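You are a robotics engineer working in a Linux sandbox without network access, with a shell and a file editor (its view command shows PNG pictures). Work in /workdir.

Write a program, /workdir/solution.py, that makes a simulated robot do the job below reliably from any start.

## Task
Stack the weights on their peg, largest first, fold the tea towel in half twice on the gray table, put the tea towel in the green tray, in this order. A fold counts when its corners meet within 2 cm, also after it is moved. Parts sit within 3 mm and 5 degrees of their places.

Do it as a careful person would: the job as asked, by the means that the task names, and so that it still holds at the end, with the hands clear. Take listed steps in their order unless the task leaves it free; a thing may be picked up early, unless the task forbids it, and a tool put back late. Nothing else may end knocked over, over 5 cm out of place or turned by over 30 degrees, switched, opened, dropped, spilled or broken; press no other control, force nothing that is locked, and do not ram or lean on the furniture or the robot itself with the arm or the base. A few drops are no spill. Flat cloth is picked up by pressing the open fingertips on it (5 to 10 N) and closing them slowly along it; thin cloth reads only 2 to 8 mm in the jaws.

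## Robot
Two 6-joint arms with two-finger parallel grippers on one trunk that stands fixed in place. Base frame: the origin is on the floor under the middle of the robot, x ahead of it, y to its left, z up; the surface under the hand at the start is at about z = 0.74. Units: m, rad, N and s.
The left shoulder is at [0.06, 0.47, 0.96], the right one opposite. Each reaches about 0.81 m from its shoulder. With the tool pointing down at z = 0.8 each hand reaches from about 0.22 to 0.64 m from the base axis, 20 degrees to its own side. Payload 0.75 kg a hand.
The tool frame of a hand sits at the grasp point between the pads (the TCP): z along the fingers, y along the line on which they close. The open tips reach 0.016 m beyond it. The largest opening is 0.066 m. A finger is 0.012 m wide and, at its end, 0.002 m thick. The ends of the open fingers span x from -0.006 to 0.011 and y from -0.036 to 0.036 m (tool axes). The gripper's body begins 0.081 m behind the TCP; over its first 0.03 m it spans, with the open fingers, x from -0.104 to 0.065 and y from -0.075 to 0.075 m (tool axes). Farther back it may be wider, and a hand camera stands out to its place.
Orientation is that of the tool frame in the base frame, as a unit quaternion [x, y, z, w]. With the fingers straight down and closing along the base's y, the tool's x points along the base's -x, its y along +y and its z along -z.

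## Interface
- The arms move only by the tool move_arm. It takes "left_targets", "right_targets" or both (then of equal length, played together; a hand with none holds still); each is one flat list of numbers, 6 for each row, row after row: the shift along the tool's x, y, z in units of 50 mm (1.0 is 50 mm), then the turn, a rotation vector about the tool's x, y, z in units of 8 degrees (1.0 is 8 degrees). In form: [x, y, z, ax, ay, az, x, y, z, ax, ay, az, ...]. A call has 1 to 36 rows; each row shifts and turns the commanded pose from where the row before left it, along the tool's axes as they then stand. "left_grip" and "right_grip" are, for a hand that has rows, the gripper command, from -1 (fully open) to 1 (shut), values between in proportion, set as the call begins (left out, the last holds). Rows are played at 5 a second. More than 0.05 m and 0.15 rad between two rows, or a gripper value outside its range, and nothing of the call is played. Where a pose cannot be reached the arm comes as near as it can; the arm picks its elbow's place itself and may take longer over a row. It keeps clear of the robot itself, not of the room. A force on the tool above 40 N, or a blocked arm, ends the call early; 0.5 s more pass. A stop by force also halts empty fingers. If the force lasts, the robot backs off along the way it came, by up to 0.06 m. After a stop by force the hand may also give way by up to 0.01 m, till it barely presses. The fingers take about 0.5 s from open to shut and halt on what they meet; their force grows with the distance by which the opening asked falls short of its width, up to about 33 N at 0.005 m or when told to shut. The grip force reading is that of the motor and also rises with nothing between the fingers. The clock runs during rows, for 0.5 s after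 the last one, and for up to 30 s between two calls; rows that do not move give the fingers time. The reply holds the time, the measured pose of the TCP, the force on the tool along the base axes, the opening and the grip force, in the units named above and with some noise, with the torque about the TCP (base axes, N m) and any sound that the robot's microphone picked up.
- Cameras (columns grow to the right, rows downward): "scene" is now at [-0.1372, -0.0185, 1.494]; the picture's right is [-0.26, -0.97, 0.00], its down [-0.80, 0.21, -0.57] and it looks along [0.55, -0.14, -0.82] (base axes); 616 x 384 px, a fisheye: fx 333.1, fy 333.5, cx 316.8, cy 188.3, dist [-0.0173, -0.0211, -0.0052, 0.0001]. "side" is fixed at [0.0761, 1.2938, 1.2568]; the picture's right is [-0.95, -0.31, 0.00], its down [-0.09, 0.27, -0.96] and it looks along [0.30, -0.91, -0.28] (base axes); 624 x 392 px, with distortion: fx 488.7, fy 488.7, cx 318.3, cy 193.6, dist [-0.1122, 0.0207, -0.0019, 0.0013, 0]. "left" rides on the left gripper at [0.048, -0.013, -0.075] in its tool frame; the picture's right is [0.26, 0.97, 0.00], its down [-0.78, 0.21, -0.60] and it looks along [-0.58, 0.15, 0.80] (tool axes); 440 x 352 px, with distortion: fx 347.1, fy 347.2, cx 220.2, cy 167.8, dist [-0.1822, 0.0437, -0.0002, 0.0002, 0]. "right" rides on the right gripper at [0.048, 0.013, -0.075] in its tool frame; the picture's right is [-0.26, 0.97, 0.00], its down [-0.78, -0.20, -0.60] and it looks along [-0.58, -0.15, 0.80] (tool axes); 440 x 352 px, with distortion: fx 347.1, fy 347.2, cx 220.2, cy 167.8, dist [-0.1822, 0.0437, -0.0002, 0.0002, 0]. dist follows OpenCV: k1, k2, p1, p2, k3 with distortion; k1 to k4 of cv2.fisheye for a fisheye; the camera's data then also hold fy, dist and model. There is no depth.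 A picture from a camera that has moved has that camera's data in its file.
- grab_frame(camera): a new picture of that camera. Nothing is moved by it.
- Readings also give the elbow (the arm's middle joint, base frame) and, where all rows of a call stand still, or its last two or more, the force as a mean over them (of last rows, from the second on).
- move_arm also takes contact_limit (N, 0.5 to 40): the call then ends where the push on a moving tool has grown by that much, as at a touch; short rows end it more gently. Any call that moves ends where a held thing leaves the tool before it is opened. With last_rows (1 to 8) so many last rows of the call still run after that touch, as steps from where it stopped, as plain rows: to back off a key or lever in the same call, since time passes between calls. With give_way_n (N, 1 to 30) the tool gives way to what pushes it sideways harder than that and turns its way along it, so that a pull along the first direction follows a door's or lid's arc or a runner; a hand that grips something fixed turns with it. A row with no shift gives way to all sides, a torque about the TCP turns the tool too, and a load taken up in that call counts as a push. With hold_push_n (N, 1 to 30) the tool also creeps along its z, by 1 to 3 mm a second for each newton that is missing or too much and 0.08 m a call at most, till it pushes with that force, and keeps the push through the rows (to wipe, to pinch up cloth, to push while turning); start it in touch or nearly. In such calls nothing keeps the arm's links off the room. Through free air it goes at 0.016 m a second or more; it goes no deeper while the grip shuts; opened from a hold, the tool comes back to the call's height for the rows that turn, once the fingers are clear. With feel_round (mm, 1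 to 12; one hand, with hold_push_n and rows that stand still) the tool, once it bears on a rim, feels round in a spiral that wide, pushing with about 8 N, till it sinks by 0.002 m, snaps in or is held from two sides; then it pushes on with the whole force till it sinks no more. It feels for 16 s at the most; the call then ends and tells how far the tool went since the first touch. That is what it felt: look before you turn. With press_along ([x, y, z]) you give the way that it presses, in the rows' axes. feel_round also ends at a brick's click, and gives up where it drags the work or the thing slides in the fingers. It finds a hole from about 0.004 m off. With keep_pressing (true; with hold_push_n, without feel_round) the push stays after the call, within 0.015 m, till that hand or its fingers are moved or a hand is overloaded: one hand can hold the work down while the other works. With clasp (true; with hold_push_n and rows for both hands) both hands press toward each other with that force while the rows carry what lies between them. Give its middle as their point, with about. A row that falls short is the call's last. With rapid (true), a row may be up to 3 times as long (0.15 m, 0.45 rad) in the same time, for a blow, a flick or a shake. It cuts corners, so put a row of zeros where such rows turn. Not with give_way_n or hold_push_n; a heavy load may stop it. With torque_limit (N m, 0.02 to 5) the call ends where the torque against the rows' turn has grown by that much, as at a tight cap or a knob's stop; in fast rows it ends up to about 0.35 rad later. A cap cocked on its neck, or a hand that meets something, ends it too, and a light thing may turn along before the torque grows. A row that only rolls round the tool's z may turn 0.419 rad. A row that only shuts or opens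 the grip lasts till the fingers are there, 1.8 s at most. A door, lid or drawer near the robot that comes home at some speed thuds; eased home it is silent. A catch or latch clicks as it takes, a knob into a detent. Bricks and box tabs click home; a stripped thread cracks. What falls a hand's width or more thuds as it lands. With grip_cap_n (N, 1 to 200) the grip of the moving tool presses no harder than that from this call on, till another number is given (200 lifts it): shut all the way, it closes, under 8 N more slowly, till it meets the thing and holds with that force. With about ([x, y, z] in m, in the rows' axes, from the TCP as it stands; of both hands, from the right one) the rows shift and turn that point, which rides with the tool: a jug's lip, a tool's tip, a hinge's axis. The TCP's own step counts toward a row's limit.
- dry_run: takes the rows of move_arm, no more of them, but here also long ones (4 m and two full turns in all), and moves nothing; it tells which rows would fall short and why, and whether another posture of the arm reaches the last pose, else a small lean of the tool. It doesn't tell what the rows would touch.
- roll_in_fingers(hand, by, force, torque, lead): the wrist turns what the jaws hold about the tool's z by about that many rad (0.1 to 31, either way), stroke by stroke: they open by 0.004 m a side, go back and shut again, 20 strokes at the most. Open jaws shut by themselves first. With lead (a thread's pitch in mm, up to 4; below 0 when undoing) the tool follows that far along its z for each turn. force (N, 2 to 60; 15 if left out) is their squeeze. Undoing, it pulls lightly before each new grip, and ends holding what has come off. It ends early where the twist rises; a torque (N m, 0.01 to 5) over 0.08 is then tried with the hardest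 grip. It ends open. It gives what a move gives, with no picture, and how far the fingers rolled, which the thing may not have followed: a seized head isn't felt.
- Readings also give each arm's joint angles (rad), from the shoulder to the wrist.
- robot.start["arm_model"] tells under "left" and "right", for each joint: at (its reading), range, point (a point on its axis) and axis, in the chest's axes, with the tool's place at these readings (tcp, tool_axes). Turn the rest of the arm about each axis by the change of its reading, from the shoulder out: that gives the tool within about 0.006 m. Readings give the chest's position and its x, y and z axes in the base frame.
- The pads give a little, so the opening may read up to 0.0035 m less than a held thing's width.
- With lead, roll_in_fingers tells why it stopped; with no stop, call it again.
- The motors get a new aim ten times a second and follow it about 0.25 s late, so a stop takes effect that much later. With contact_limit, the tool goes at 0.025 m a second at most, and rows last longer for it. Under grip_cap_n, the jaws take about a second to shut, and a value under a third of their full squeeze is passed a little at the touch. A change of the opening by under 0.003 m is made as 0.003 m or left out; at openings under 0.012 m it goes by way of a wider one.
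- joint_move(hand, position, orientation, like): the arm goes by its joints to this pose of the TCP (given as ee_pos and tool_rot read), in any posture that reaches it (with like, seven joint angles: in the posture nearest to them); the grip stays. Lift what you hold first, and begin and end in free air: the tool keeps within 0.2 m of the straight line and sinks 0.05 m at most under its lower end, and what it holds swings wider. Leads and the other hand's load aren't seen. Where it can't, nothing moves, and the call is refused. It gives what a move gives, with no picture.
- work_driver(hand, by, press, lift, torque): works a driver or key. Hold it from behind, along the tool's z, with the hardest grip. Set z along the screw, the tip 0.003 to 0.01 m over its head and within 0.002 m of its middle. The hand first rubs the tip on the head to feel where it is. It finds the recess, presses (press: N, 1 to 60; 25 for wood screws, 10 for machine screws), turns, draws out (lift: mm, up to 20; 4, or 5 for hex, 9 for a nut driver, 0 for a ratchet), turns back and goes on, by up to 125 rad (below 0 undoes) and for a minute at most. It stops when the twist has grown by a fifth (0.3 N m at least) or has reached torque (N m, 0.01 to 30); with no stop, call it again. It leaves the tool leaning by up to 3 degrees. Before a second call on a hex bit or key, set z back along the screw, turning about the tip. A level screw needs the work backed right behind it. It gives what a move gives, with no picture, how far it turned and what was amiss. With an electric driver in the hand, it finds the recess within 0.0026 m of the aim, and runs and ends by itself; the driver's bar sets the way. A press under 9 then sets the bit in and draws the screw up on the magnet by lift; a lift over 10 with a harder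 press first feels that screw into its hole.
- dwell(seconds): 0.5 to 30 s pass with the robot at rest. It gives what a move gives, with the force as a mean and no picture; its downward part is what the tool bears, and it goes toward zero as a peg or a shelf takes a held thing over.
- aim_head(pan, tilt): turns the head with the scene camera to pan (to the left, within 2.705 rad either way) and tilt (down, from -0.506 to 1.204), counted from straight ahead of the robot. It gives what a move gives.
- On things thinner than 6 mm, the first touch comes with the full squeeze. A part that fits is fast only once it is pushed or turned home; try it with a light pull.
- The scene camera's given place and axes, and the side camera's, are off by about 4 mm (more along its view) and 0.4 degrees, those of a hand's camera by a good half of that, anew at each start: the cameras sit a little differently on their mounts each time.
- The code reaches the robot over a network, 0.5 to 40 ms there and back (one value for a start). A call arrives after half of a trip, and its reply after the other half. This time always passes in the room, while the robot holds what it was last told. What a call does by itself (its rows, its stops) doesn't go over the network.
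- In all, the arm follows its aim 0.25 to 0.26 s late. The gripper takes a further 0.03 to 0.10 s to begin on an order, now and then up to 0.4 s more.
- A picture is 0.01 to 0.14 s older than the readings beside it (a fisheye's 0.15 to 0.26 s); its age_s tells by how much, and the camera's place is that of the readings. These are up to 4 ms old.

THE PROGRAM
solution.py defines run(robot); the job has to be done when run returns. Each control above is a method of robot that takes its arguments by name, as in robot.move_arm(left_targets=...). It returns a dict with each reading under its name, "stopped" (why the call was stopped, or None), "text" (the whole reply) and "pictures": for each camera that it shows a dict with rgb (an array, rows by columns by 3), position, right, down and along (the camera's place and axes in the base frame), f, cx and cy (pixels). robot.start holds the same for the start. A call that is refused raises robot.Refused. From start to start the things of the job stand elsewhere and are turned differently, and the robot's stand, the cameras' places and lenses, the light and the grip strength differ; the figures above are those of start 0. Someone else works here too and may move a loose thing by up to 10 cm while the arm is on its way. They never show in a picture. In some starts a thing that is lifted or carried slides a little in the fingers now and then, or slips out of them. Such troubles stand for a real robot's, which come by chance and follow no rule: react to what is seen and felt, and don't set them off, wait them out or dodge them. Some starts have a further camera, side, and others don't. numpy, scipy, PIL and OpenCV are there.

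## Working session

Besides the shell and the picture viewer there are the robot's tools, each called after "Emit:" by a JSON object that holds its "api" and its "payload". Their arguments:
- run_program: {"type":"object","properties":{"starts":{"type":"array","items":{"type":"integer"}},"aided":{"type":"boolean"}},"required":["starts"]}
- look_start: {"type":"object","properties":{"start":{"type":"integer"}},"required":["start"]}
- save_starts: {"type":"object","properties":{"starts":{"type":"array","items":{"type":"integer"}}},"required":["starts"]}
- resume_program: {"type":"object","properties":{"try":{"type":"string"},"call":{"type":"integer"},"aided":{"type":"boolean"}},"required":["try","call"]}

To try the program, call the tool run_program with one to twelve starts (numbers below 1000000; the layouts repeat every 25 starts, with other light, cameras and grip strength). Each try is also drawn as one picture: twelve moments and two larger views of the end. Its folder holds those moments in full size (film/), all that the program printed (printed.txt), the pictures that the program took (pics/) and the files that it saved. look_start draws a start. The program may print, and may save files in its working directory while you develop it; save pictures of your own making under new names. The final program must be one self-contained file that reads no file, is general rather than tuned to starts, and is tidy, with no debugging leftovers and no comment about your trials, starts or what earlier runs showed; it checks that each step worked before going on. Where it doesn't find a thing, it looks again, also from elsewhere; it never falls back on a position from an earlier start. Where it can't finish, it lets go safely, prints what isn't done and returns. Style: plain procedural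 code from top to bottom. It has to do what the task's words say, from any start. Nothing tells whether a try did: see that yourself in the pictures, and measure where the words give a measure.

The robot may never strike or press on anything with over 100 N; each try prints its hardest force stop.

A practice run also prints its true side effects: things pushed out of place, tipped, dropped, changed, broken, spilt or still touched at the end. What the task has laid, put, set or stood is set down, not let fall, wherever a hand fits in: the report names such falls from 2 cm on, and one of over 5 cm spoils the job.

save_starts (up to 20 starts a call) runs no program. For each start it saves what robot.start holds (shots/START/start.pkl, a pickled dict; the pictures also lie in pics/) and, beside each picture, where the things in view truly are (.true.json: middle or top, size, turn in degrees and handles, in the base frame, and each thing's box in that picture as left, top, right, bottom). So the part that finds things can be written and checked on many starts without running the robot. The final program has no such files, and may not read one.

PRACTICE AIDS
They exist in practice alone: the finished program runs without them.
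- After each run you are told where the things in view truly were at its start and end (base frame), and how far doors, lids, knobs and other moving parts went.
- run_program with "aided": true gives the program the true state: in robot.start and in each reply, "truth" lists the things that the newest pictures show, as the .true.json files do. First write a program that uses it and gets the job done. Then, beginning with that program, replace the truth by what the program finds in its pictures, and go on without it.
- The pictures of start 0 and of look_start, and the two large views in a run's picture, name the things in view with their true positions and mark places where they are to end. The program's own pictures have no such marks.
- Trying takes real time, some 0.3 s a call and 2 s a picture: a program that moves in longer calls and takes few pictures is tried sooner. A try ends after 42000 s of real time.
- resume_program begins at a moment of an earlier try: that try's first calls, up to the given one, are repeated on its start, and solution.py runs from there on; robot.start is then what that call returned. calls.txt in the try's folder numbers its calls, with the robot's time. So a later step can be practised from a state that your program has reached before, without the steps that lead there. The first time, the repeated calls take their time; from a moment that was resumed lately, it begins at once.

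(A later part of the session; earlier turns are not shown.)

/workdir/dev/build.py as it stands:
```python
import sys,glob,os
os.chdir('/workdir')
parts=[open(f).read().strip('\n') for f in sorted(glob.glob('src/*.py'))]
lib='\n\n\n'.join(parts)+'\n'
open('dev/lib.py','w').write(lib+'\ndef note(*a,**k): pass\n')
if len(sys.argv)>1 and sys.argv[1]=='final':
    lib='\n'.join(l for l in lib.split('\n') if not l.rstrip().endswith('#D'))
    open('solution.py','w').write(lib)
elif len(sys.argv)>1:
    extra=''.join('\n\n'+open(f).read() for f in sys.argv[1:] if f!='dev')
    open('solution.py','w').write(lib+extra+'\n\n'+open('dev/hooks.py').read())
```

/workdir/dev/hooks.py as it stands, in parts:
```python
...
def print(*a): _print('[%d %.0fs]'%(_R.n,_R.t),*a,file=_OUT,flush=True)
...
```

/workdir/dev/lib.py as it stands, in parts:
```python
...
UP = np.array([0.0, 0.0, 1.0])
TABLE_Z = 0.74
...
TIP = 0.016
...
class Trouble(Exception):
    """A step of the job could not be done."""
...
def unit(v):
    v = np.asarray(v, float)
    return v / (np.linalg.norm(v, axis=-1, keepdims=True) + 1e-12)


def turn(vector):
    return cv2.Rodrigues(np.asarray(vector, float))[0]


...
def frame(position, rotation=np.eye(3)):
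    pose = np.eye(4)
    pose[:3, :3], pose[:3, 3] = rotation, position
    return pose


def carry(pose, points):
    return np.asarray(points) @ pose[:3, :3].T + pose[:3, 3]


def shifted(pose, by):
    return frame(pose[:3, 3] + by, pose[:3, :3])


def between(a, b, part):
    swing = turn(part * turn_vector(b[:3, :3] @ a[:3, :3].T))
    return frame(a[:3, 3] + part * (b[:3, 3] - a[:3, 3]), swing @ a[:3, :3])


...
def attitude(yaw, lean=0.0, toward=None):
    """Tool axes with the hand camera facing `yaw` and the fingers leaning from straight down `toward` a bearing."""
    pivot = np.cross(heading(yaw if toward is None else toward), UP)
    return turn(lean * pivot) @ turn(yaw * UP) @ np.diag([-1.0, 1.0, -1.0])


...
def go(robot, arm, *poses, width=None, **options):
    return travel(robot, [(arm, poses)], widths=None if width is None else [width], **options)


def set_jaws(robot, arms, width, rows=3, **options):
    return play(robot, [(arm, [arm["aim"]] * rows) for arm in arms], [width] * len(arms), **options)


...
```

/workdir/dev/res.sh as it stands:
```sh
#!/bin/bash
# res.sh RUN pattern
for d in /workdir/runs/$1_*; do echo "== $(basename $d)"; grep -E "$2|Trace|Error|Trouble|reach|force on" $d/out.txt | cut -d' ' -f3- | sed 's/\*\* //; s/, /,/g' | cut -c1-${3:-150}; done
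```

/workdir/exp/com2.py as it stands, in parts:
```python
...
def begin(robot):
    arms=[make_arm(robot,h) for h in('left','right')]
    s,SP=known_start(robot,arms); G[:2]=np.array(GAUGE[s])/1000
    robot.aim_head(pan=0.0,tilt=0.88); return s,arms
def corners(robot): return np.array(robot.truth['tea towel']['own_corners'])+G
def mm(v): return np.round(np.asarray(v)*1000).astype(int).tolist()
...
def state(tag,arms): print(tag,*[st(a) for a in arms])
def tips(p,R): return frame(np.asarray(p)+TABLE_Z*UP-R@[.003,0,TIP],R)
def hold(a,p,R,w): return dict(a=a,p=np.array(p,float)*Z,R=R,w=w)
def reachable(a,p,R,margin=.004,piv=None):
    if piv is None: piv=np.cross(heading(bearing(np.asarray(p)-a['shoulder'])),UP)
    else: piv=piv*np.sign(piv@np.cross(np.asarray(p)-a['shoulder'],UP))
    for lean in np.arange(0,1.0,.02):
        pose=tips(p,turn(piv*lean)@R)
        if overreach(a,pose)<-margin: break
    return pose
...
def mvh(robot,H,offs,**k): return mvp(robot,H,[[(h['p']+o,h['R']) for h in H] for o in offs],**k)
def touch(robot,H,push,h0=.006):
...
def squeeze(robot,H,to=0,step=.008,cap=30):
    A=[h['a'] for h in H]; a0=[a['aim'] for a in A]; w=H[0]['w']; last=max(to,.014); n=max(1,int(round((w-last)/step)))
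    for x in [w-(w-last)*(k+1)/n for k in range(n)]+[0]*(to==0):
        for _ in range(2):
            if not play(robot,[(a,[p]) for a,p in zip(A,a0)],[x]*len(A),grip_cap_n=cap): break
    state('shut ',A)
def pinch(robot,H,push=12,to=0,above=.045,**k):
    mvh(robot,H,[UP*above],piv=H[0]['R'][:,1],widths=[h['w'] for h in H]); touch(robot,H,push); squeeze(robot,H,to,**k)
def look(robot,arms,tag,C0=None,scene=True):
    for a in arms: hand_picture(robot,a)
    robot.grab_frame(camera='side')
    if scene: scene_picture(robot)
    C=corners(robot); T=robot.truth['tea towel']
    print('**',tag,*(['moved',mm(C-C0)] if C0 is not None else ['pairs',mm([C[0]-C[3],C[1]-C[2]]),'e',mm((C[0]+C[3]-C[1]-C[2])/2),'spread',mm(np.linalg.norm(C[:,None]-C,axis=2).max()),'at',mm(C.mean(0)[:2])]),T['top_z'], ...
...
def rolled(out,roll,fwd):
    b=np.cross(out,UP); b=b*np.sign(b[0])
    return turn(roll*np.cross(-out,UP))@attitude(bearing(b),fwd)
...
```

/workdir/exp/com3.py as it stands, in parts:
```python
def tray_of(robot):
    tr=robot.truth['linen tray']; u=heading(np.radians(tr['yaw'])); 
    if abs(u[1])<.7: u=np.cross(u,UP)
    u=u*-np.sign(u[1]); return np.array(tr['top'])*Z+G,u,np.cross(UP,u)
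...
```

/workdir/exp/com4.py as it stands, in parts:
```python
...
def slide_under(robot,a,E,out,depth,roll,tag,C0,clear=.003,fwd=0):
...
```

View /workdir/view/a.png

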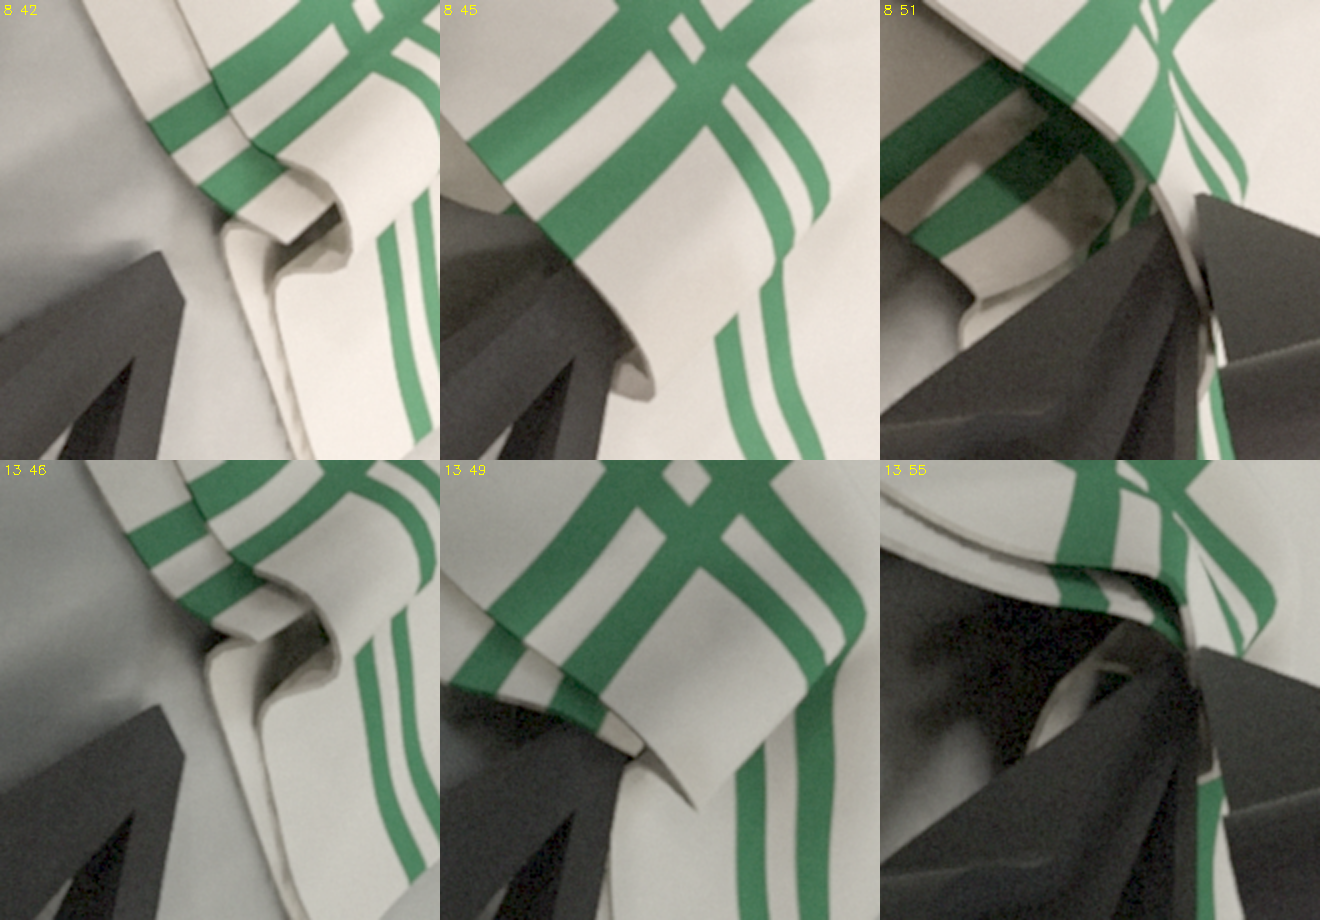

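```bash
cd /workdir
cat > exp/com5.py <<'EOF'
def axes(z,y):
    z=unit(z); y=unit(y-z*(y@z)); return np.c_[np.cross(y,z),y,z]
def tipp(a): return carry(a['pose'],[.003,0,TIP])-TABLE_Z*UP
def shut(robot,a):
    for x in(.02,0):
        for _ in range(2):
            if not set_jaws(robot,[a],x,rows=1,grip_cap_n=30): break
def fold1b(robot,arms,cy,xn,ang=0,l0=.5,w=.041):
    C=corners(robot)
    H=[hold(arms[0],(C[0]+C[3])/2+[.002,-.036,0],attitude(-np.pi/2,.2),w),hold(arms[1],(C[1]+C[2])/2+[.002,.032,0],attitude(np.pi/2,l0),w)]
    for h in H: h['R']=reachable(h['a'],h['p'],h['R'],.02,X)[:3,:3]
    pinch(robot,H,13,above=.1)
    if min(a['width'] for a in arms)<.001: raise Trouble('missed')
    look(robot,arms,'pinch1',C,False)
    mvh(robot,H,[[0,0,.12],[-.02,0,.20]],speed=.1,piv=X)
    T=turn(ang*UP); o=np.array([xn-.04,H[0]['p'][1]+cy-C[:,1].mean(),0]); span=H[0]['p'][1]-H[1]['p'][1]
    for k,h in enumerate(H): h['p']=o-T@Y*span*k; h['R']=T@h['R']
    mvh(robot,H,[T@[.01,0,.20]],speed=.12,rest=2)
    mvh(robot,H,[T@[o,0,z] for o,z in((.015,.16),(.045,.135),(.16,.025),(.18,.009))],speed=.1,piv=T@X)
    look(robot,arms,'fold1'); return T@Y,T@X
def take_end(robot,arms,a,b,extra,v,f,l2,phi=1.5):
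    L,R=arms; B=tipp(R)*Z-a*.032-b*.137; ax=unit(tipp(L)*Z-B); R0=R['pose'][:3,:3]; l0=np.arcsin(R0[:,2]@a)
    def flap(s,v,p=phi): return B+turn(-ax*p)@(a*s+b*v)+UP*(.006+extra*p/phi)
    F=turn(-ax*phi); fa,fb=F@a,F@b; n=np.cross(fa,fb)
    R1=axes(-fb*np.cos(l0)+fa*np.sin(l0),n*np.sign(n@R0[:,1]))
    go(robot,R,*[tips(flap(.032,.142,phi*t),between(frame(B,R0),frame(B,R1),t)[:3,:3]) for t in(.25,.5,.75,1)],speed=.1)
    print('B',mm(corners(robot)[[1,2]]-flap(0,0)-TABLE_Z*UP))
    set_jaws(robot,[L],.066,rows=1); RL=axes(-fb*np.cos(.58)-fa*np.sin(.58),n*np.sign(n@L['pose'][:3,1])); P=flap(.052,.122)
    go(robot,L,shifted(L['pose'],UP*.1),tips(P-RL[:,2]*.07+UP*.03,RL),tips(P-RL[:,2]*.05,RL),speed=.15,width=.066); look(robot,arms,'l-ready')
    def rep(): d=corners(robot)[[1,2]]-flap(0,0)-TABLE_Z*UP; print('** B',mm(np.c_[d@fa,d@fb,d@n]))
    rep(); go(robot,L,tips(P,RL),speed=.08); print('L',mm(tipp(L)-P)); shut(robot,L); look(robot,arms,'l-shut')
    set_jaws(robot,[R],.066,rows=1); go(robot,R,shifted(R['pose'],fb*.03-fa*.05),speed=.1); look(robot,arms,'r-off'); rep()
    Bt=corners(robot)[[1,2]].mean(0)-TABLE_Z*UP; K=flap(0,.158); fb=unit((K-Bt)-n*((K-Bt)@n)); fa=np.cross(fb,n)
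    Q=Bt+unit(K-Bt)*v+fa*f; R2=axes(fa*np.cos(l2)+fb*np.sin(l2),R1[:,1])
    while Q[2]-.097*R2[2,2]-.104*R2[2,0]<.02: l2-=.02; R2=axes(fa*np.cos(l2)+fb*np.sin(l2),R1[:,1])
    go(robot,R,tips(Q-R2[:,2]*.07+UP*.02,R2),tips(Q-R2[:,2]*.055,R2),speed=.12); look(robot,arms,'r-ready')
    go(robot,R,tips(Q,R2),speed=.06); print('** R',mm(tipp(R)-Q),'l2',round(l2,2),R['q'].round(2)); look(robot,arms,'r-in'); shut(robot,R); look(robot,arms,'r-shut')
    set_jaws(robot,[L],.066,rows=1); go(robot,L,shifted(L['pose'],-RL[:,2]*.05+UP*.03),frame([.36,.2,.95],attitude(-np.pi/2,.6)),speed=.15)
    return R['width']>.0006,l2
def lay2(robot,arms,out,v,f,fwd,yT,over=-.002):
    L,main=arms; mine,other=[1,2],[0,3]; b=np.cross(UP,out); z=UP*.005
    def mv(*ws,speed=.1,o=out,**k): return go(robot,main,*[reachable(main,p,rolled(o,r,fwd)) for p,r in ws],speed=speed,**k)
    T=(corners(robot)*Z)[other].mean(0); top=T+b*v+out*(.29+max(0,(T[1]-yT)/-out[1]))+UP*.24
    mv((T+b*v+out*.375+UP*.14,.9),(top,.2)); look(robot,arms,'up')
    T=(corners(robot)*Z)[other].mean(0)
    if T[1]>yT+.003: top=top+out*(T[1]-yT); mv((top,.2)); look(robot,[main],'up2')
    T=(corners(robot)*Z)[other].mean(0); out=unit(top*Z-(T+b*v)); b=np.cross(UP,out); P=T+b*v+out*(f+over)
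    mv(*[(P+out*d+UP*z,0) for d,z in((.2,.205),(.13,.15),(.07,.09))],o=out); look(robot,arms,'half')
    T=(corners(robot)*Z)[other].mean(0); P=T+b*v+out*(f+over)
    mv((P+out*.015+UP*.03+z,0),(P+UP*.009+z,0),o=out,speed=.07); state('down',[main]); print('P',mm(P)); look(robot,arms,'down')
    set_jaws(robot,[main],.066,rows=1); mv((P+UP*.06,0),(P+UP*.1+out*.05,0),o=out); look(robot,arms,'fold2')
    return out,z
def transfer(robot,arms,out,z,depth,roll):
    L,Rr=arms; C0=corners(robot); C=C0*Z; b=np.cross(UP,out); E=C.mean(0)+b*.078+out*.21
    if roll>0:
        if not slide_under(robot,Rr,E,out,depth,roll,'t-',None): return
    else:
        H=[hold(Rr,E-out*depth,rolled(out,0,0),.056)]; mvh(robot,H,[UP*.06],widths=[.056]); touch(robot,H,6,.012); look(robot,[Rr],'t-in',C0,False); squeeze(robot,H); look(robot,[Rr],'t-shut',None,False)
    def tv(*ws,speed=.08): go(robot,Rr,*[reachable(Rr,q+UP*h,rolled(unit(o),r,0),piv=unit(o)) for q,h,o,r in ws],speed=speed)
    p=tipp(Rr)*Z; M,u,n=tray_of(robot); gate=M-u*.135
    if (gate-p)@out<.06: gate=gate+u*(.06-(gate-p)@out)
    d=unit(gate-p); mid=unit(d+u)
    tv((p+d*.03,.06,out,.7),(gate,.065,mid,.7)); look(robot,arms,'t-gate')
    tv((M+u*.02,.07,u,.7)); look(robot,arms,'t-over')
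    tv((M+u*.11,.06,u,.6),(M+u*.10,.03,u,.3),(M+u*.10,.012+z[2],u,.2)); look(robot,[Rr],'t-down')
    set_jaws(robot,[Rr],.03,rows=1); tv((M+u*.105,.035,u,.2),(M+u*.11,.08,u,.2),(M,.17,u,0)); look(robot,arms,'tray')
    C=corners(robot)-M; print('** intray',mm(np.c_[C@u,C@n,C[:,2]-.744]))
EOF
cat > exp/cloth14.py <<'EOF'
def run(robot):
    s,arms=begin(robot); L,Rr=arms
    extra,v,f,roll,depth={2:(0,.07,.026,1.0,.03),5:(.015,.07,.026,.7,.03),8:(.03,.065,.026,0,.013),9:(.015,.06,.026,.7,.035),13:(.03,.07,.026,1.0,.035),24:(.045,.065,.026,0,.008)}[s]
    edge={2:.292,5:.292,13:.192,15:.192}.get(s,.242); xn=max(edge+.015,.29)
    a,b=fold1b(robot,arms,.04,xn,.1)
    ok,l2=take_end(robot,arms,a,b,extra,v,f,.05)
    if not ok: return
    out,z=lay2(robot,arms,-a,v,f,max(l2,-.1),.03)
    transfer(robot,arms,out,z,depth,roll)
EOF
python3 dev/build.py exp/known.py exp/com2.py exp/com3.py exp/com4.py exp/com5.py exp/cloth14.py
```

```text
(no output)
```

Emit:
{"api": "run_program", "payload": {"starts": [2,5,8,9,13,24], "aided": true}}

```text
start 2: the program ran to its end; ended at 57 s after 58 calls; force stops 0; side effects: none; picture: runs/021_start2/film.png
truly, at the start (base frame, m): peg stand middle [0.672, 0.369, 0.793], turned 82.0 degrees; blue pattern weight middle [0.34, 0.391, 0.753], turned 134.0 degrees; orange pattern weight middle [0.497, 0.255, 0.756], turned -150.0 degrees; purple pattern weight middle [0.423, 0.314, 0.756], turned -87.0 degrees; yellow pattern weight middle [0.49, 0.383, 0.756], turned 88.0 degrees; red pattern weight middle [0.546, 0.4, 0.756], turned 56.0 degrees; tea towel middle [0.557, -0.019, 0.741], its own corners [[0.396, 0.211, 0.741], [0.397, -0.232, 0.741], [0.712, -0.242, 0.742], [0.712, 0.201, 0.741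]], 100% lying open; gray table top [0.682, -0.18, 0.74], turned 90.0 degrees; linen tray top [0.644, -0.425, 0.744], turned -99.0 degrees; weights board middle [0.503, 0.338, 0.744], turned 88.0 degrees
truly, at the end (base frame, m): peg stand middle [0.672, 0.369, 0.793], turned 82.0 degrees; blue pattern weight middle [0.34, 0.391, 0.753], turned 134.0 degrees; orange pattern weight middle [0.51, 0.255, 0.756], turned -151.0 degrees; purple pattern weight middle [0.423, 0.314, 0.756], turned -87.0 degrees; yellow pattern weight middle [0.49, 0.383, 0.756], turned 88.0 degrees; red pattern weight middle [0.546, 0.4, 0.756], turned 56.0 degrees; tea towel middle [0.393, 0.03, 0.742], its own corners [[0.313, 0.258, 0.744], [0.326, -0.184, 0.742], [0.333, -0.197, 0.741], [0.315, 0.245, 0.741]], 52% lying open; gray table top [0.682, -0.18, 0.74], turned 90.0 degrees; linen tray top [0.644, -0.425, 0.744], turned -99.0 degrees; weights board middle [0.503, 0.338, 0.744], turned 88.0 degrees; green tray middle [0.644, -0.425, 0.755], turned -99.0 degrees

start 5: the program ran to its end; ended at 54 s after 59 calls; force stops 0; side effects: none; picture: runs/021_start5/film.png
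truly, at the start (base frame, m): peg stand middle [0.636, 0.272, 0.795], turned -80.0 degrees; blue pattern weight middle [0.335, 0.278, 0.753], turned -98.0 degrees; orange pattern weight middle [0.522, 0.19, 0.754], turned 65.0 degrees; purple pattern weight middle [0.47, 0.297, 0.756], turned 167.0 degrees; yellow pattern weight middle [0.568, 0.359, 0.756], turned -22.0 degrees; red pattern weight middle [0.376, 0.19, 0.752], turned -35.0 degrees; tea towel middle [0.521, -0.053, 0.741], its own corners [[0.359, 0.177, 0.741], [0.361, -0.267, 0.741], [0.677, -0.276, 0.742], [0.675, 0.167, 0.741]], 100% lying open; gray table top [0.682, -0.23, 0.74], turned 90.0 degrees; linen tray top [0.599, -0.489, 0.744], turned -84.0 degrees
truly, at the end (base frame, m): peg stand middle [0.636, 0.272, 0.795], turned -80.0 degrees; blue pattern weight middle [0.335, 0.278, 0.753], turned -98.0 degrees; orange pattern weight middle [0.522, 0.19, 0.754], turned 65.0 degrees; purple pattern weight middle [0.47, 0.297, 0.756], turned 168.0 degrees; yellow pattern weight middle [0.568, 0.359, 0.756], turned -22.0 degrees; tea towel middle [0.39, 0.027, 0.745], its own corners [[0.315, 0.254, 0.756], [0.321, -0.185, 0.742], [0.326, -0.198, 0.741], [0.328, 0.243, 0.741]], 52% lying open; gray table top [0.682, -0.23, 0.74], turned 90.0 degrees; linen tray top [0.599, -0.489, 0.744], turned -84.0 degrees; weights board middle [0.502, 0.295, 0.744], turned 90.0 degrees; green tray middle [0.599, -0.489, 0.755], turned -84.0 degrees

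start 8: the program ran to its end; ended at 55 s after 57 calls; force stops 0; side effects: none; picture: runs/021_start8/film.png
truly, at the start (base frame, m): peg stand middle [0.597, 0.278, 0.792], turned -97.0 degrees; blue pattern weight middle [0.297, 0.421, 0.755], turned 11.0 degrees; orange pattern weight middle [0.418, 0.283, 0.753], turned -77.0 degrees; purple pattern weight middle [0.289, 0.319, 0.753], turned -33.0 degrees; yellow pattern weight middle [0.443, 0.368, 0.756], turned 48.0 degrees; red pattern weight middle [0.541, 0.384, 0.756], turned -114.0 degrees; tea towel middle [0.471, 0.047, 0.741], its own corners [[0.309, 0.277, 0.741], [0.311, -0.167, 0.741], [0.627, -0.176, 0.742], [0.625, 0.267, 0.741]], 100% lying open; gray table top [0.632, -0.13, 0.74], turned 90.0 degrees; linen tray top [0.594, -0.374, 0.744], turned -68.0 degrees; weights board middle [0.452, 0.395, 0.744], turned 90.0 degrees
truly, at the end (base frame, m): peg stand middle [0.588, 0.279, 0.792], turned -126.0 degrees; blue pattern weight middle [0.297, 0.421, 0.755], turned 11.0 degrees; orange pattern weight middle [0.418, 0.282, 0.752], turned -76.0 degrees; purple pattern weight middle [0.289, 0.319, 0.753], turned -33.0 degrees; yellow pattern weight middle [0.443, 0.368, 0.756], turned 48.0 degrees; red pattern weight middle [0.541, 0.384, 0.756], turned -114.0 degrees; tea towel middle [0.377, 0.021, 0.742], its own corners [[0.295, 0.248, 0.741], [0.311, -0.193, 0.742], [0.317, -0.205, 0.741], [0.301, 0.236, 0.741]], 52% lying open; gray table top [0.632, -0.13, 0.74], turned 90.0 degrees; linen tray top [0.594, -0.374, 0.744], turned -68.0 degrees; weights board middle [0.452, 0.395, 0.744], turned 90.0 degrees; green tray middle [0.594, -0.374, 0.755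], turned -68.0 degrees

start 9: the program ran to its end; ended at 55 s after 56 calls; force stops 0; side effects: none; picture: runs/021_start9/film.png
truly, at the start (base frame, m): peg stand middle [0.317, 0.406, 0.795], turned -172.0 degrees; blue pattern weight middle [0.456, 0.31, 0.756], turned -177.0 degrees; orange pattern weight middle [0.614, 0.393, 0.753], turned 12.0 degrees; purple pattern weight middle [0.338, 0.278, 0.756], turned -174.0 degrees; yellow pattern weight middle [0.613, 0.316, 0.753], turned -90.0 degrees; red pattern weight middle [0.427, 0.252, 0.756], turned -97.0 degrees; tea towel middle [0.479, -0.013, 0.741], its own corners [[0.314, 0.214, 0.741], [0.323, -0.229, 0.741], [0.638, -0.233, 0.742], [0.63, 0.209, 0.741]], 100% lying open; gray table top [0.632, -0.18, 0.74], turned 90.0 degrees; linen tray top [0.591, -0.407, 0.744], turned -66.0 degrees; weights board middle [0.452, 0.345, 0.744], turned 90.0 degrees
truly, at the end (base frame, m): peg stand middle [0.317, 0.406, 0.795], turned -172.0 degrees; blue pattern weight middle [0.456, 0.31, 0.756], turned -177.0 degrees; orange pattern weight middle [0.614, 0.393, 0.753], turned 12.0 degrees; purple pattern weight middle [0.338, 0.278, 0.756], turned -174.0 degrees; yellow pattern weight middle [0.613, 0.316, 0.753], turned -90.0 degrees; tea towel middle [0.372, 0.028, 0.743], its own corners [[0.311, 0.26, 0.753], [0.291, -0.18, 0.742], [0.294, -0.193, 0.741], [0.31, 0.248, 0.741]], 52% lying open; gray table top [0.632, -0.18, 0.74], turned 90.0 degrees; linen tray top [0.591, -0.407, 0.744], turned -66.0 degrees; weights board middle [0.452, 0.345, 0.744], turned 90.0 degrees; green tray middle [0.591, -0.407, 0.755], turned -66.0 degrees

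start 13: the program ran to its end; ended at 56 s after 57 calls; force stops 0; side effects: none; picture: runs/021_start13/film.png
truly, at the start (base frame, m): peg stand middle [0.38, 0.297, 0.795], turned -177.0 degrees; blue pattern weight middle [0.484, 0.282, 0.756], turned -167.0 degrees; orange pattern weight middle [0.391, 0.135, 0.755], turned 71.0 degrees; purple pattern weight middle [0.299, 0.328, 0.756], turned 85.0 degrees; yellow pattern weight middle [0.292, 0.262, 0.756], turned -17.0 degrees; red pattern weight middle [0.565, 0.159, 0.754], turned -138.0 degrees; tea towel middle [0.421, -0.103, 0.741], its own corners [[0.259, 0.127, 0.741], [0.262, -0.316, 0.741], [0.577, -0.326, 0.742], [0.575, 0.118, 0.741]], 100% lying open; gray table top [0.582, -0.28, 0.74], turned 90.0 degrees; linen tray top [0.484, -0.544, 0.744], turned -67.0 degrees; weights board middle [0.413, 0.234, 0.744], turned 87.0 degrees
truly, at the end (base frame, m): peg stand middle [0.38, 0.297, 0.795], turned -177.0 degrees; blue pattern weight middle [0.484, 0.282, 0.756], turned -167.0 degrees; purple pattern weight middle [0.299, 0.328, 0.756], turned 85.0 degrees; yellow pattern weight middle [0.292, 0.262, 0.756], turned -17.0 degrees; red pattern weight middle [0.565, 0.159, 0.754], turned -138.0 degrees; tea towel middle [0.376, 0.024, 0.747], its own corners [[0.278, 0.244, 0.75], [0.332, -0.192, 0.742], [0.339, -0.206, 0.741], [0.286, 0.23, 0.751]], 50% lying open; gray table top [0.582, -0.28, 0.74], turned 90.0 degrees; linen tray top [0.484, -0.544, 0.744], turned -67.0 degrees; weights board middle [0.413, 0.234, 0.744], turned 87.0 degrees; green tray middle [0.484, -0.544, 0.755], turned -67.0 degrees

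start 24: the program ran to its end; ended at 56 s after 56 calls; force stops 0; side effects: none; picture: runs/021_start24/film.png
truly, at the start (base frame, m): peg stand middle [0.591, 0.307, 0.795], turned 87.0 degrees; blue pattern weight middle [0.301, 0.292, 0.756], turned 16.0 degrees; orange pattern weight middle [0.465, 0.177, 0.756], turned 170.0 degrees; purple pattern weight middle [0.366, 0.218, 0.756], turned 107.0 degrees; yellow pattern weight middle [0.292, 0.181, 0.755], turned -12.0 degrees; red pattern weight middle [0.578, 0.192, 0.756], turned 101.0 degrees; tea towel middle [0.466, -0.12, 0.741], its own corners [[0.305, 0.11, 0.741], [0.306, -0.333, 0.741], [0.622, -0.343, 0.742], [0.62, 0.1, 0.741]], 100% lying open; gray table top [0.632, -0.28, 0.74], turned 90.0 degrees; linen tray top [0.553, -0.553, 0.744], turned -90.0 degrees; weights board middle [0.447, 0.244, 0.744], turned 89.0 degrees
truly, at the end (base frame, m): peg stand middle [0.591, 0.307, 0.795], turned 87.0 degrees; blue pattern weight middle [0.301, 0.292, 0.756], turned 16.0 degrees; orange pattern weight middle [0.466, 0.177, 0.756], turned 170.0 degrees; purple pattern weight middle [0.365, 0.218, 0.756], turned 108.0 degrees; yellow pattern weight middle [0.292, 0.181, 0.755], turned -12.0 degrees; red pattern weight middle [0.578, 0.192, 0.756], turned 101.0 degrees; tea towel middle [0.379, 0.011, 0.749], its own corners [[0.292, 0.22, 0.755], [0.355, -0.194, 0.741], [0.37, -0.208, 0.741], [0.294, 0.209, 0.761]], 47% lying open; gray table top [0.632, -0.28, 0.74], turned 90.0 degrees; linen tray top [0.553, -0.553, 0.744], turned -90.0 degrees; weights board middle [0.447, 0.244, 0.744], turned 89.0 degrees; green tray middle [0.553, -0.553, 0.755], turned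 -90.0 degrees
```

```bash
cd /workdir; for s in 8 2; do grep -E "\] (B|L|\*\* B|\*\* l-shut|\*\* R| +\[call)" runs/021_start$s/out.txt | cut -c1-230; done; grep -h -E "\] L|reach" runs/021_start{5,9,13,24}/out.txt | cut -c1-20,80-220; cd dev; python3 tags.py 021 8 'l-ready|l-shut' scene,left,right 3 0.8
```

```text
[20 32s] B [[1, 2, -5], [7, -10, -2]]
[26 37s] ** B [[2, -4, 9], [-10, -4, 16]]
[27 39s] L [38, 14, 28]
[33 41s] ** l-shut pairs [[-7, 12, 0], [-5, 12, -3]] e [-34, 436, -27] spread 451 at [316, 24] 0.915 0.38 [0.0, 1.8]
[39 44s] ** B [[-12, -41, -13], [-22, -45, -4]]
[40 44s]    [call 40 stopped: stopped in row 1 (right hand): the arm was blocked (hand on the other arm); the commanded pose is now the measured one]
[45 49s] ** R [12, 5, 19] l2 0.05 [ 0.47  0.57  2.38  2.23  1.1  -2.96]
[21 32s] B [[8, 6, -3], [13, -8, -3]]
[27 38s] ** B [[4, -1, 3], [-9, -3, 9]]
[28 40s] L [36, 14, 26]
[34 42s] ** l-shut pairs [[-2, 13, 3], [-3, 14, -2]] e [-18, 442, -3] spread 456 at [321, 30] 0.887 0.41 [0.0, 1.9]
[36 45s]    [call 36 stopped: stopped in row 5 (right hand): the arm was blocked (hand on the other arm); the commanded pose is now the measured one]
[40 45s] ** B [[-13, -10, -23], [-24, -14, -13]]
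[46 51s] ** R [-1, 1, -1] l2 0.05 [ 0.5   0.6   2.33  2.14  1.02 -2.84]
[29 37s] L [36, 16, 
[26 37s] L [38, 15, 
[33 42s]    [call 33 row 1 (row 1: the arm can't take that pose from this posture; short by 0.0 m and 0.105 rad)]
[27 39s] L [37, 15, 
[26 39s] L [36, 13, 
6
```

View /workdir/view/a.png

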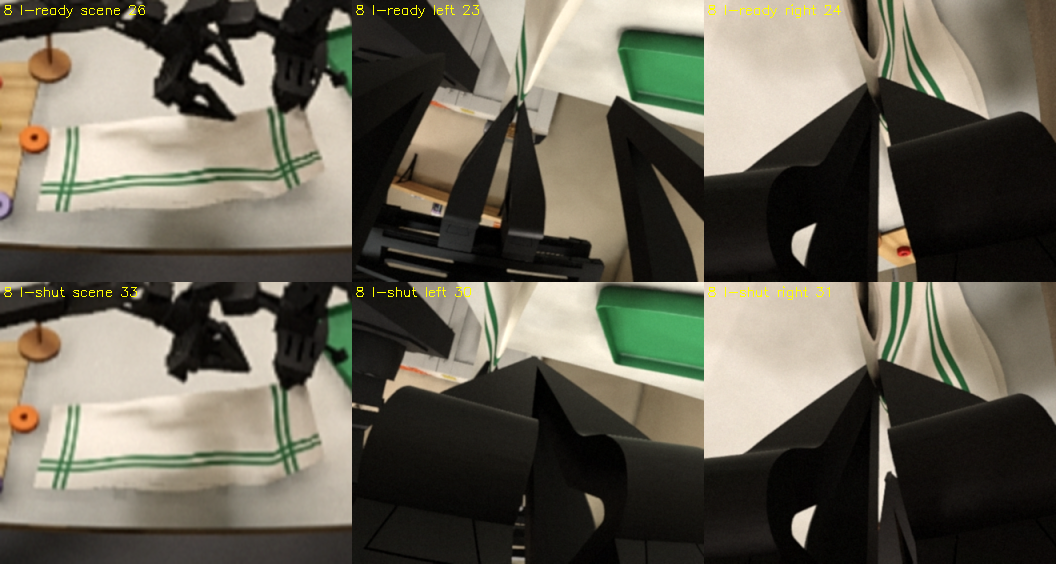

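```bash
cd /workdir
python3 - <<'EOF'
s=open('exp/com5.py').read()
s=s.replace("R1=axes(-fb*np.cos(l0)+fa*np.sin(l0),","l0=.95; R1=axes(-fb*np.cos(l0)+fa*np.sin(l0),")
s=s.replace("np.cos(.58)-fa*np.sin(.58)","np.cos(.7)-fa*np.sin(.7)").replace("P=flap(.052,.122)","P=flap(.06,.13)")
s=s.replace("while Q[2]-.097*R2[2,2]-.104*R2[2,0]<.02","while Q[2]-.09*R2[2,2]+.07*R2[2,0]<.025")
s=s.replace("go(robot,R,shifted(R['pose'],fb*.03-fa*.05),speed=.1)","go(robot,R,shifted(R['pose'],fb*.015-fa*.06),speed=.1)")
open('exp/com5.py','w').write(s)
EOF
python3 dev/build.py exp/known.py exp/com2.py exp/com3.py exp/com4.py exp/com5.py exp/cloth14.py
```

```text
(no output)
```

Emit:
{"api": "run_program", "payload": {"starts": [2,5,8,13], "aided": true}}

```text
start 2: the program ran to its end; ended at 104 s after 119 calls; force stops 0; side effects: none; picture: runs/022_start2/film.png
truly, at the start (base frame, m): peg stand middle [0.672, 0.369, 0.793], turned 82.0 degrees; blue pattern weight middle [0.34, 0.391, 0.753], turned 134.0 degrees; orange pattern weight middle [0.497, 0.255, 0.756], turned -150.0 degrees; purple pattern weight middle [0.423, 0.314, 0.756], turned -87.0 degrees; yellow pattern weight middle [0.49, 0.383, 0.756], turned 88.0 degrees; red pattern weight middle [0.546, 0.4, 0.756], turned 56.0 degrees; tea towel middle [0.557, -0.019, 0.741], its own corners [[0.396, 0.211, 0.741], [0.397, -0.232, 0.741], [0.712, -0.242, 0.742], [0.712, 0.201, 0.741]], 100% lying open; gray table top [0.682, -0.18, 0.74], turned 90.0 degrees; linen tray top [0.644, -0.425, 0.744], turned -99.0 degrees; weights board middle [0.503, 0.338, 0.744], turned 88.0 degrees
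truly, at the end (base frame, m): peg stand middle [0.672, 0.369, 0.792], turned 81.0 degrees; blue pattern weight middle [0.34, 0.391, 0.753], turned 134.0 degrees; orange pattern weight middle [0.511, 0.256, 0.756], turned -150.0 degrees; purple pattern weight middle [0.423, 0.314, 0.756], turned -87.0 degrees; yellow pattern weight middle [0.49, 0.383, 0.756], turned 88.0 degrees; red pattern weight middle [0.546, 0.4, 0.756], turned 56.0 degrees; tea towel middle [0.641, -0.453, 0.749], its own corners [[0.595, -0.325, 0.745], [0.596, -0.336, 0.749], [0.586, -0.336, 0.751], [0.593, -0.339, 0.745]], 26% lying open; gray table top [0.682, -0.18, 0.74], turned 90.0 degrees; linen tray top [0.644, -0.427, 0.744], turned -99.0 degrees; green tray middle [0.644, -0.427, 0.755], turned -99.0 degrees; weights board middle [0.503, 0.338, 0.744], turned 88.0 degrees

start 5: the program ran to its end; ended at 114 s after 121 calls; force stops 0; side effects: none; picture: runs/022_start5/film.png
truly, at the start (base frame, m): peg stand middle [0.636, 0.272, 0.795], turned -80.0 degrees; blue pattern weight middle [0.335, 0.278, 0.753], turned -98.0 degrees; orange pattern weight middle [0.522, 0.19, 0.754], turned 65.0 degrees; purple pattern weight middle [0.47, 0.297, 0.756], turned 167.0 degrees; yellow pattern weight middle [0.568, 0.359, 0.756], turned -22.0 degrees; red pattern weight middle [0.376, 0.19, 0.752], turned -35.0 degrees; tea towel middle [0.521, -0.053, 0.741], its own corners [[0.359, 0.177, 0.741], [0.361, -0.267, 0.741], [0.677, -0.276, 0.742], [0.675, 0.167, 0.741]], 100% lying open; gray table top [0.682, -0.23, 0.74], turned 90.0 degrees; linen tray top [0.599, -0.489, 0.744], turned -84.0 degrees
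truly, at the end (base frame, m): peg stand middle [0.636, 0.272, 0.795], turned -80.0 degrees; blue pattern weight middle [0.335, 0.278, 0.753], turned -98.0 degrees; orange pattern weight middle [0.522, 0.19, 0.753], turned 65.0 degrees; purple pattern weight middle [0.47, 0.297, 0.756], turned 167.0 degrees; yellow pattern weight middle [0.568, 0.359, 0.756], turned -22.0 degrees; red pattern weight middle [0.376, 0.19, 0.752], turned -35.0 degrees; tea towel middle [0.601, -0.515, 0.75], its own corners [[0.534, -0.412, 0.745], [0.534, -0.391, 0.746], [0.523, -0.493, 0.752], [0.537, -0.421, 0.745]], 27% lying open; gray table top [0.682, -0.23, 0.74], turned 90.0 degrees; linen tray top [0.599, -0.489, 0.744], turned -84.0 degrees; green tray middle [0.599, -0.489, 0.755], turned -84.0 degrees; weights board middle [0.502, 0.295, 0.744], turned 90.0 degrees

start 8: the program ran to its end; ended at 114 s after 116 calls; force stops 0; side effects: none; picture: runs/022_start8/film.png
truly, at the start (base frame, m): peg stand middle [0.597, 0.278, 0.792], turned -97.0 degrees; blue pattern weight middle [0.297, 0.421, 0.755], turned 11.0 degrees; orange pattern weight middle [0.418, 0.283, 0.753], turned -77.0 degrees; purple pattern weight middle [0.289, 0.319, 0.753], turned -33.0 degrees; yellow pattern weight middle [0.443, 0.368, 0.756], turned 48.0 degrees; red pattern weight middle [0.541, 0.384, 0.756], turned -114.0 degrees; tea towel middle [0.471, 0.047, 0.741], its own corners [[0.309, 0.277, 0.741], [0.311, -0.167, 0.741], [0.627, -0.176, 0.742], [0.625, 0.267, 0.741]], 100% lying open; gray table top [0.632, -0.13, 0.74], turned 90.0 degrees; linen tray top [0.594, -0.374, 0.744], turned -68.0 degrees; weights board middle [0.452, 0.395,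 0.744], turned 90.0 degrees
truly, at the end (base frame, m): peg stand middle [0.588, 0.279, 0.792], turned -126.0 degrees; blue pattern weight middle [0.297, 0.421, 0.755], turned 11.0 degrees; orange pattern weight middle [0.419, 0.282, 0.752], turned -75.0 degrees; purple pattern weight middle [0.289, 0.319, 0.753], turned -33.0 degrees; yellow pattern weight middle [0.443, 0.368, 0.756], turned 48.0 degrees; tea towel middle [0.606, -0.391, 0.749], its own corners [[0.501, -0.298, 0.745], [0.515, -0.298, 0.751], [0.504, -0.334, 0.752], [0.503, -0.311, 0.745]], 27% lying open; gray table top [0.632, -0.13, 0.74], turned 90.0 degrees; linen tray top [0.594, -0.374, 0.744], turned -68.0 degrees; green tray middle [0.594, -0.374, 0.755], turned -68.0 degrees; weights board middle [0.452, 0.395, 0.744], turned 90.0 degrees

start 13: the program ran to its end; ended at 115 s after 118 calls; force stops 0; side effects: none; picture: runs/022_start13/film.png
truly, at the start (base frame, m): peg stand middle [0.38, 0.297, 0.795], turned -177.0 degrees; blue pattern weight middle [0.484, 0.282, 0.756], turned -167.0 degrees; orange pattern weight middle [0.391, 0.135, 0.755], turned 71.0 degrees; purple pattern weight middle [0.299, 0.328, 0.756], turned 85.0 degrees; yellow pattern weight middle [0.292, 0.262, 0.756], turned -17.0 degrees; red pattern weight middle [0.565, 0.159, 0.754], turned -138.0 degrees; tea towel middle [0.421, -0.103, 0.741], its own corners [[0.259, 0.127, 0.741], [0.262, -0.316, 0.741], [0.577, -0.326, 0.742], [0.575, 0.118, 0.741]], 100% lying open; gray table top [0.582, -0.28, 0.74], turned 90.0 degrees; linen tray top [0.484, -0.544, 0.744], turned -67.0 degrees; weights board middle [0.413, 0.234, 0.744], turned 87.0 degrees
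truly, at the end (base frame, m): peg stand middle [0.382, 0.299, 0.795], turned 180.0 degrees; blue pattern weight middle [0.484, 0.282, 0.756], turned -167.0 degrees; orange pattern weight middle [0.391, 0.135, 0.755], turned 71.0 degrees; purple pattern weight middle [0.299, 0.328, 0.756], turned 85.0 degrees; yellow pattern weight middle [0.292, 0.262, 0.756], turned -17.0 degrees; red pattern weight middle [0.565, 0.159, 0.754], turned -138.0 degrees; tea towel middle [0.489, -0.565, 0.748], its own corners [[0.39, -0.498, 0.745], [0.383, -0.472, 0.745], [0.375, -0.468, 0.747], [0.396, -0.519, 0.745]], 29% lying open; gray table top [0.582, -0.28, 0.74], turned 90.0 degrees; linen tray top [0.484, -0.544, 0.744], turned -67.0 degrees; green tray middle [0.484, -0.544, 0.755], turned -67.0 degrees; weights board middle [0.413, 0.234, 0.744], turned 87.0 degrees
```

```bash
cd /workdir; dev/res.sh 022 '\] L|\*\* (B|R|r-shut|up|half|down|fold2|t-shut|t-gate|intray) |stopped' 118; cd dev; python3 tags.py 022 2,5,8,13 'r-in|up|half|down|fold2' scene 5 0.62
```

```text
== 022_start13
B [[29,-5,18],[-4,-4,28]]
L [0,1,-6]
B [[56,-5,31],[97,3,55]]
R [0,2,1] l2 -0.29 [ 0.58  0.7   2.15  2.24  1.14 -2.89]
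r-shut pairs [[0,15,14],[-30,-41,8]] e [-84,370,10] spread 404 at [351,68] 0.895 0.33 [2.3,3.1]
up pairs [[-2,17,0],[-38,-8,55]] e [-85,242,-230] spread 368 at [362,-182] 1.021 0.28 [65.5,2.9]
half pairs [[-2,17,0],[-36,10,55]] e [-56,126,-93] spread 181 at [347,-124] 0.875 0.25 [65.5,2.9]
down pairs [[-2,17,0],[-29,75,51]] e [-23,32,-31] spread 95 at [331,-75] 0.803 0.22 [65.5,3.1]
fold2 pairs [[-2,17,0],[-4,75,-7]] e [-4,-2,-4] spread 75 at [321,-58] 0.773 0.27 [65.5,66.0]
t-shut pairs [[-3,17,0],[-5,75,-7]] e [-3,-2,-4] spread 75 at [319,-55] 0.791 0.26 [3.1]
t-gate pairs [[-3,17,0],[-3,80,-6]] e [-4,1,-3] spread 80 at [328,-275] 0.821 0.25 [65.5,3.1]
intray [[-79,-69,1],[-106,-65,1],[-113,-71,3],[-57,-71,1]]
== 022_start2
B [[2,6,8],[-7,0,15]]
L [2,1,0]
B [[3,4,10],[-7,-1,15]]
R [1,0,0] l2 0.03 [ 0.49  0.63  2.26  2.14  1.07 -2.8 ]
r-shut pairs [[-5,15,-1],[-1,12,3]] e [-55,436,-5] spread 453 at [334,39] 0.885 0.32 [1.9,2.2]
up pairs [[-5,13,0],[-5,18,-2]] e [-58,314,-235] spread 410 at [366,-155] 1.004 0.34 [65.9,2.2]
half pairs [[-5,13,0],[7,28,-10]] e [-9,98,-110] spread 166 at [341,-47] 0.863 0.27 [65.9,2.2]
down pairs [[-4,14,0],[9,7,-9]] e [0,12,-34] spread 44 at [338,-4] 0.786 0.25 [65.9,2.2]
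fold2 pairs [[-5,13,0],[9,0,-2]] e [1,-4,-5] spread 14 at [336,4] 0.77 0.26 [65.9,65.9]
t-shut pairs [[-5,13,0],[9,0,-2]] e [2,-3,-5] spread 15 at [335,11] 0.787 0.25 [8.0]
t-gate pairs [[-7,12,0],[9,3,-2]] e [3,-2,-5] spread 14 at [546,-145] 0.842 0.23 [65.9,8.0]
intray [[-91,-64,1],[-80,-61,5],[-79,-71,7],[-77,-64,1]]
== 022_start5
B [[6,8,10],[37,2,51]]
L [-1,-1,-1]
B [[17,1,18],[52,1,53]]
R [0,2,1] l2 -0.11 [ 0.5   0.7   2.14  2.18  1.21 -2.8 ]
r-shut pairs [[-8,13,2],[-46,-58,20]] e [-84,396,-6] spread 436 at [357,57] 0.892 0.34 [2.0,2.5]
up pairs [[-4,13,0],[-15,-6,80]] e [-120,252,-229] spread 392 at [372,-176] 1.024 0.3 [66.0,2.5]
half pairs [[-4,13,0],[-22,4,80]] e [-78,124,-86] spread 193 at [352,-112] 0.873 0.25 [66.0,2.5]
down pairs [[-4,14,0],[-52,73,60]] e [-43,42,-36] spread 112 at [334,-68] 0.807 0.24 [66.0,2.7]
fold2 pairs [[-4,14,0],[-10,82,-6]] e [-3,5,-4] spread 83 at [314,-48] 0.782 0.27 [66.0,65.5]
t-shut pairs [[-4,14,0],[-13,92,-6]] e [-5,9,-4] spread 93 at [315,-51] 0.8 0.26 [8.0]
t-gate pairs [[-7,13,0],[-32,90,-6]] e [-7,9,-4] spread 96 at [456,-245] 0.835 0.24 [66.0,8.0]
intray [[-83,-57,1],[-104,-54,2],[-4,-76,8],[-74,-55,1]]
== 022_start8
B [[56,5,38],[47,0,53]]
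L [0,1,-2]
B [[54,5,42],[44,2,57]]
R [1,-2,1] l2 -0.11 [ 0.5   0.71  2.17  2.27  1.27 -2.9 ]
r-shut pairs [[-3,12,0],[-9,-4,8]] e [-94,380,-20] spread 399 at [342,58] 0.909 0.34 [2.1,2.7]
up pairs [[-3,12,0],[3,12,2]] e [-52,297,-250] spread 400 at [338,-151] 1.007 0.33 [66.0,2.4]
half pairs [[-3,12,0],[15,20,-5]] e [-15,74,-106] spread 142 at [320,-39] 0.859 0.27 [66.0,2.4]
down pairs [[-3,12,0],[9,3,0]] e [-6,8,-32] spread 36 at [315,-6] 0.785 0.26 [66.0,2.4]
fold2 pairs [[-3,12,0],[8,4,-3]] e [-4,-7,-5] spread 16 at [314,1] 0.768 0.27 [66.0,66.0]
   [call 92 stopped: stopped in row 1 (right hand): the held thing left the tool; the commanded pose is now the measur
t-shut pairs [[-3,12,0],[11,15,-1]] e [-5,0,-6] spread 19 at [318,-14] 0.771 0.25 [9.9]
t-gate pairs [[-8,9,0],[-2,28,-1]] e [-7,3,-7] spread 28 at [375,-151] 0.821 0.25 [66.0,8.7]
intray [[-105,-58,1],[-100,-45,7],[-71,-68,8],[-93,-61,1]]
20
```

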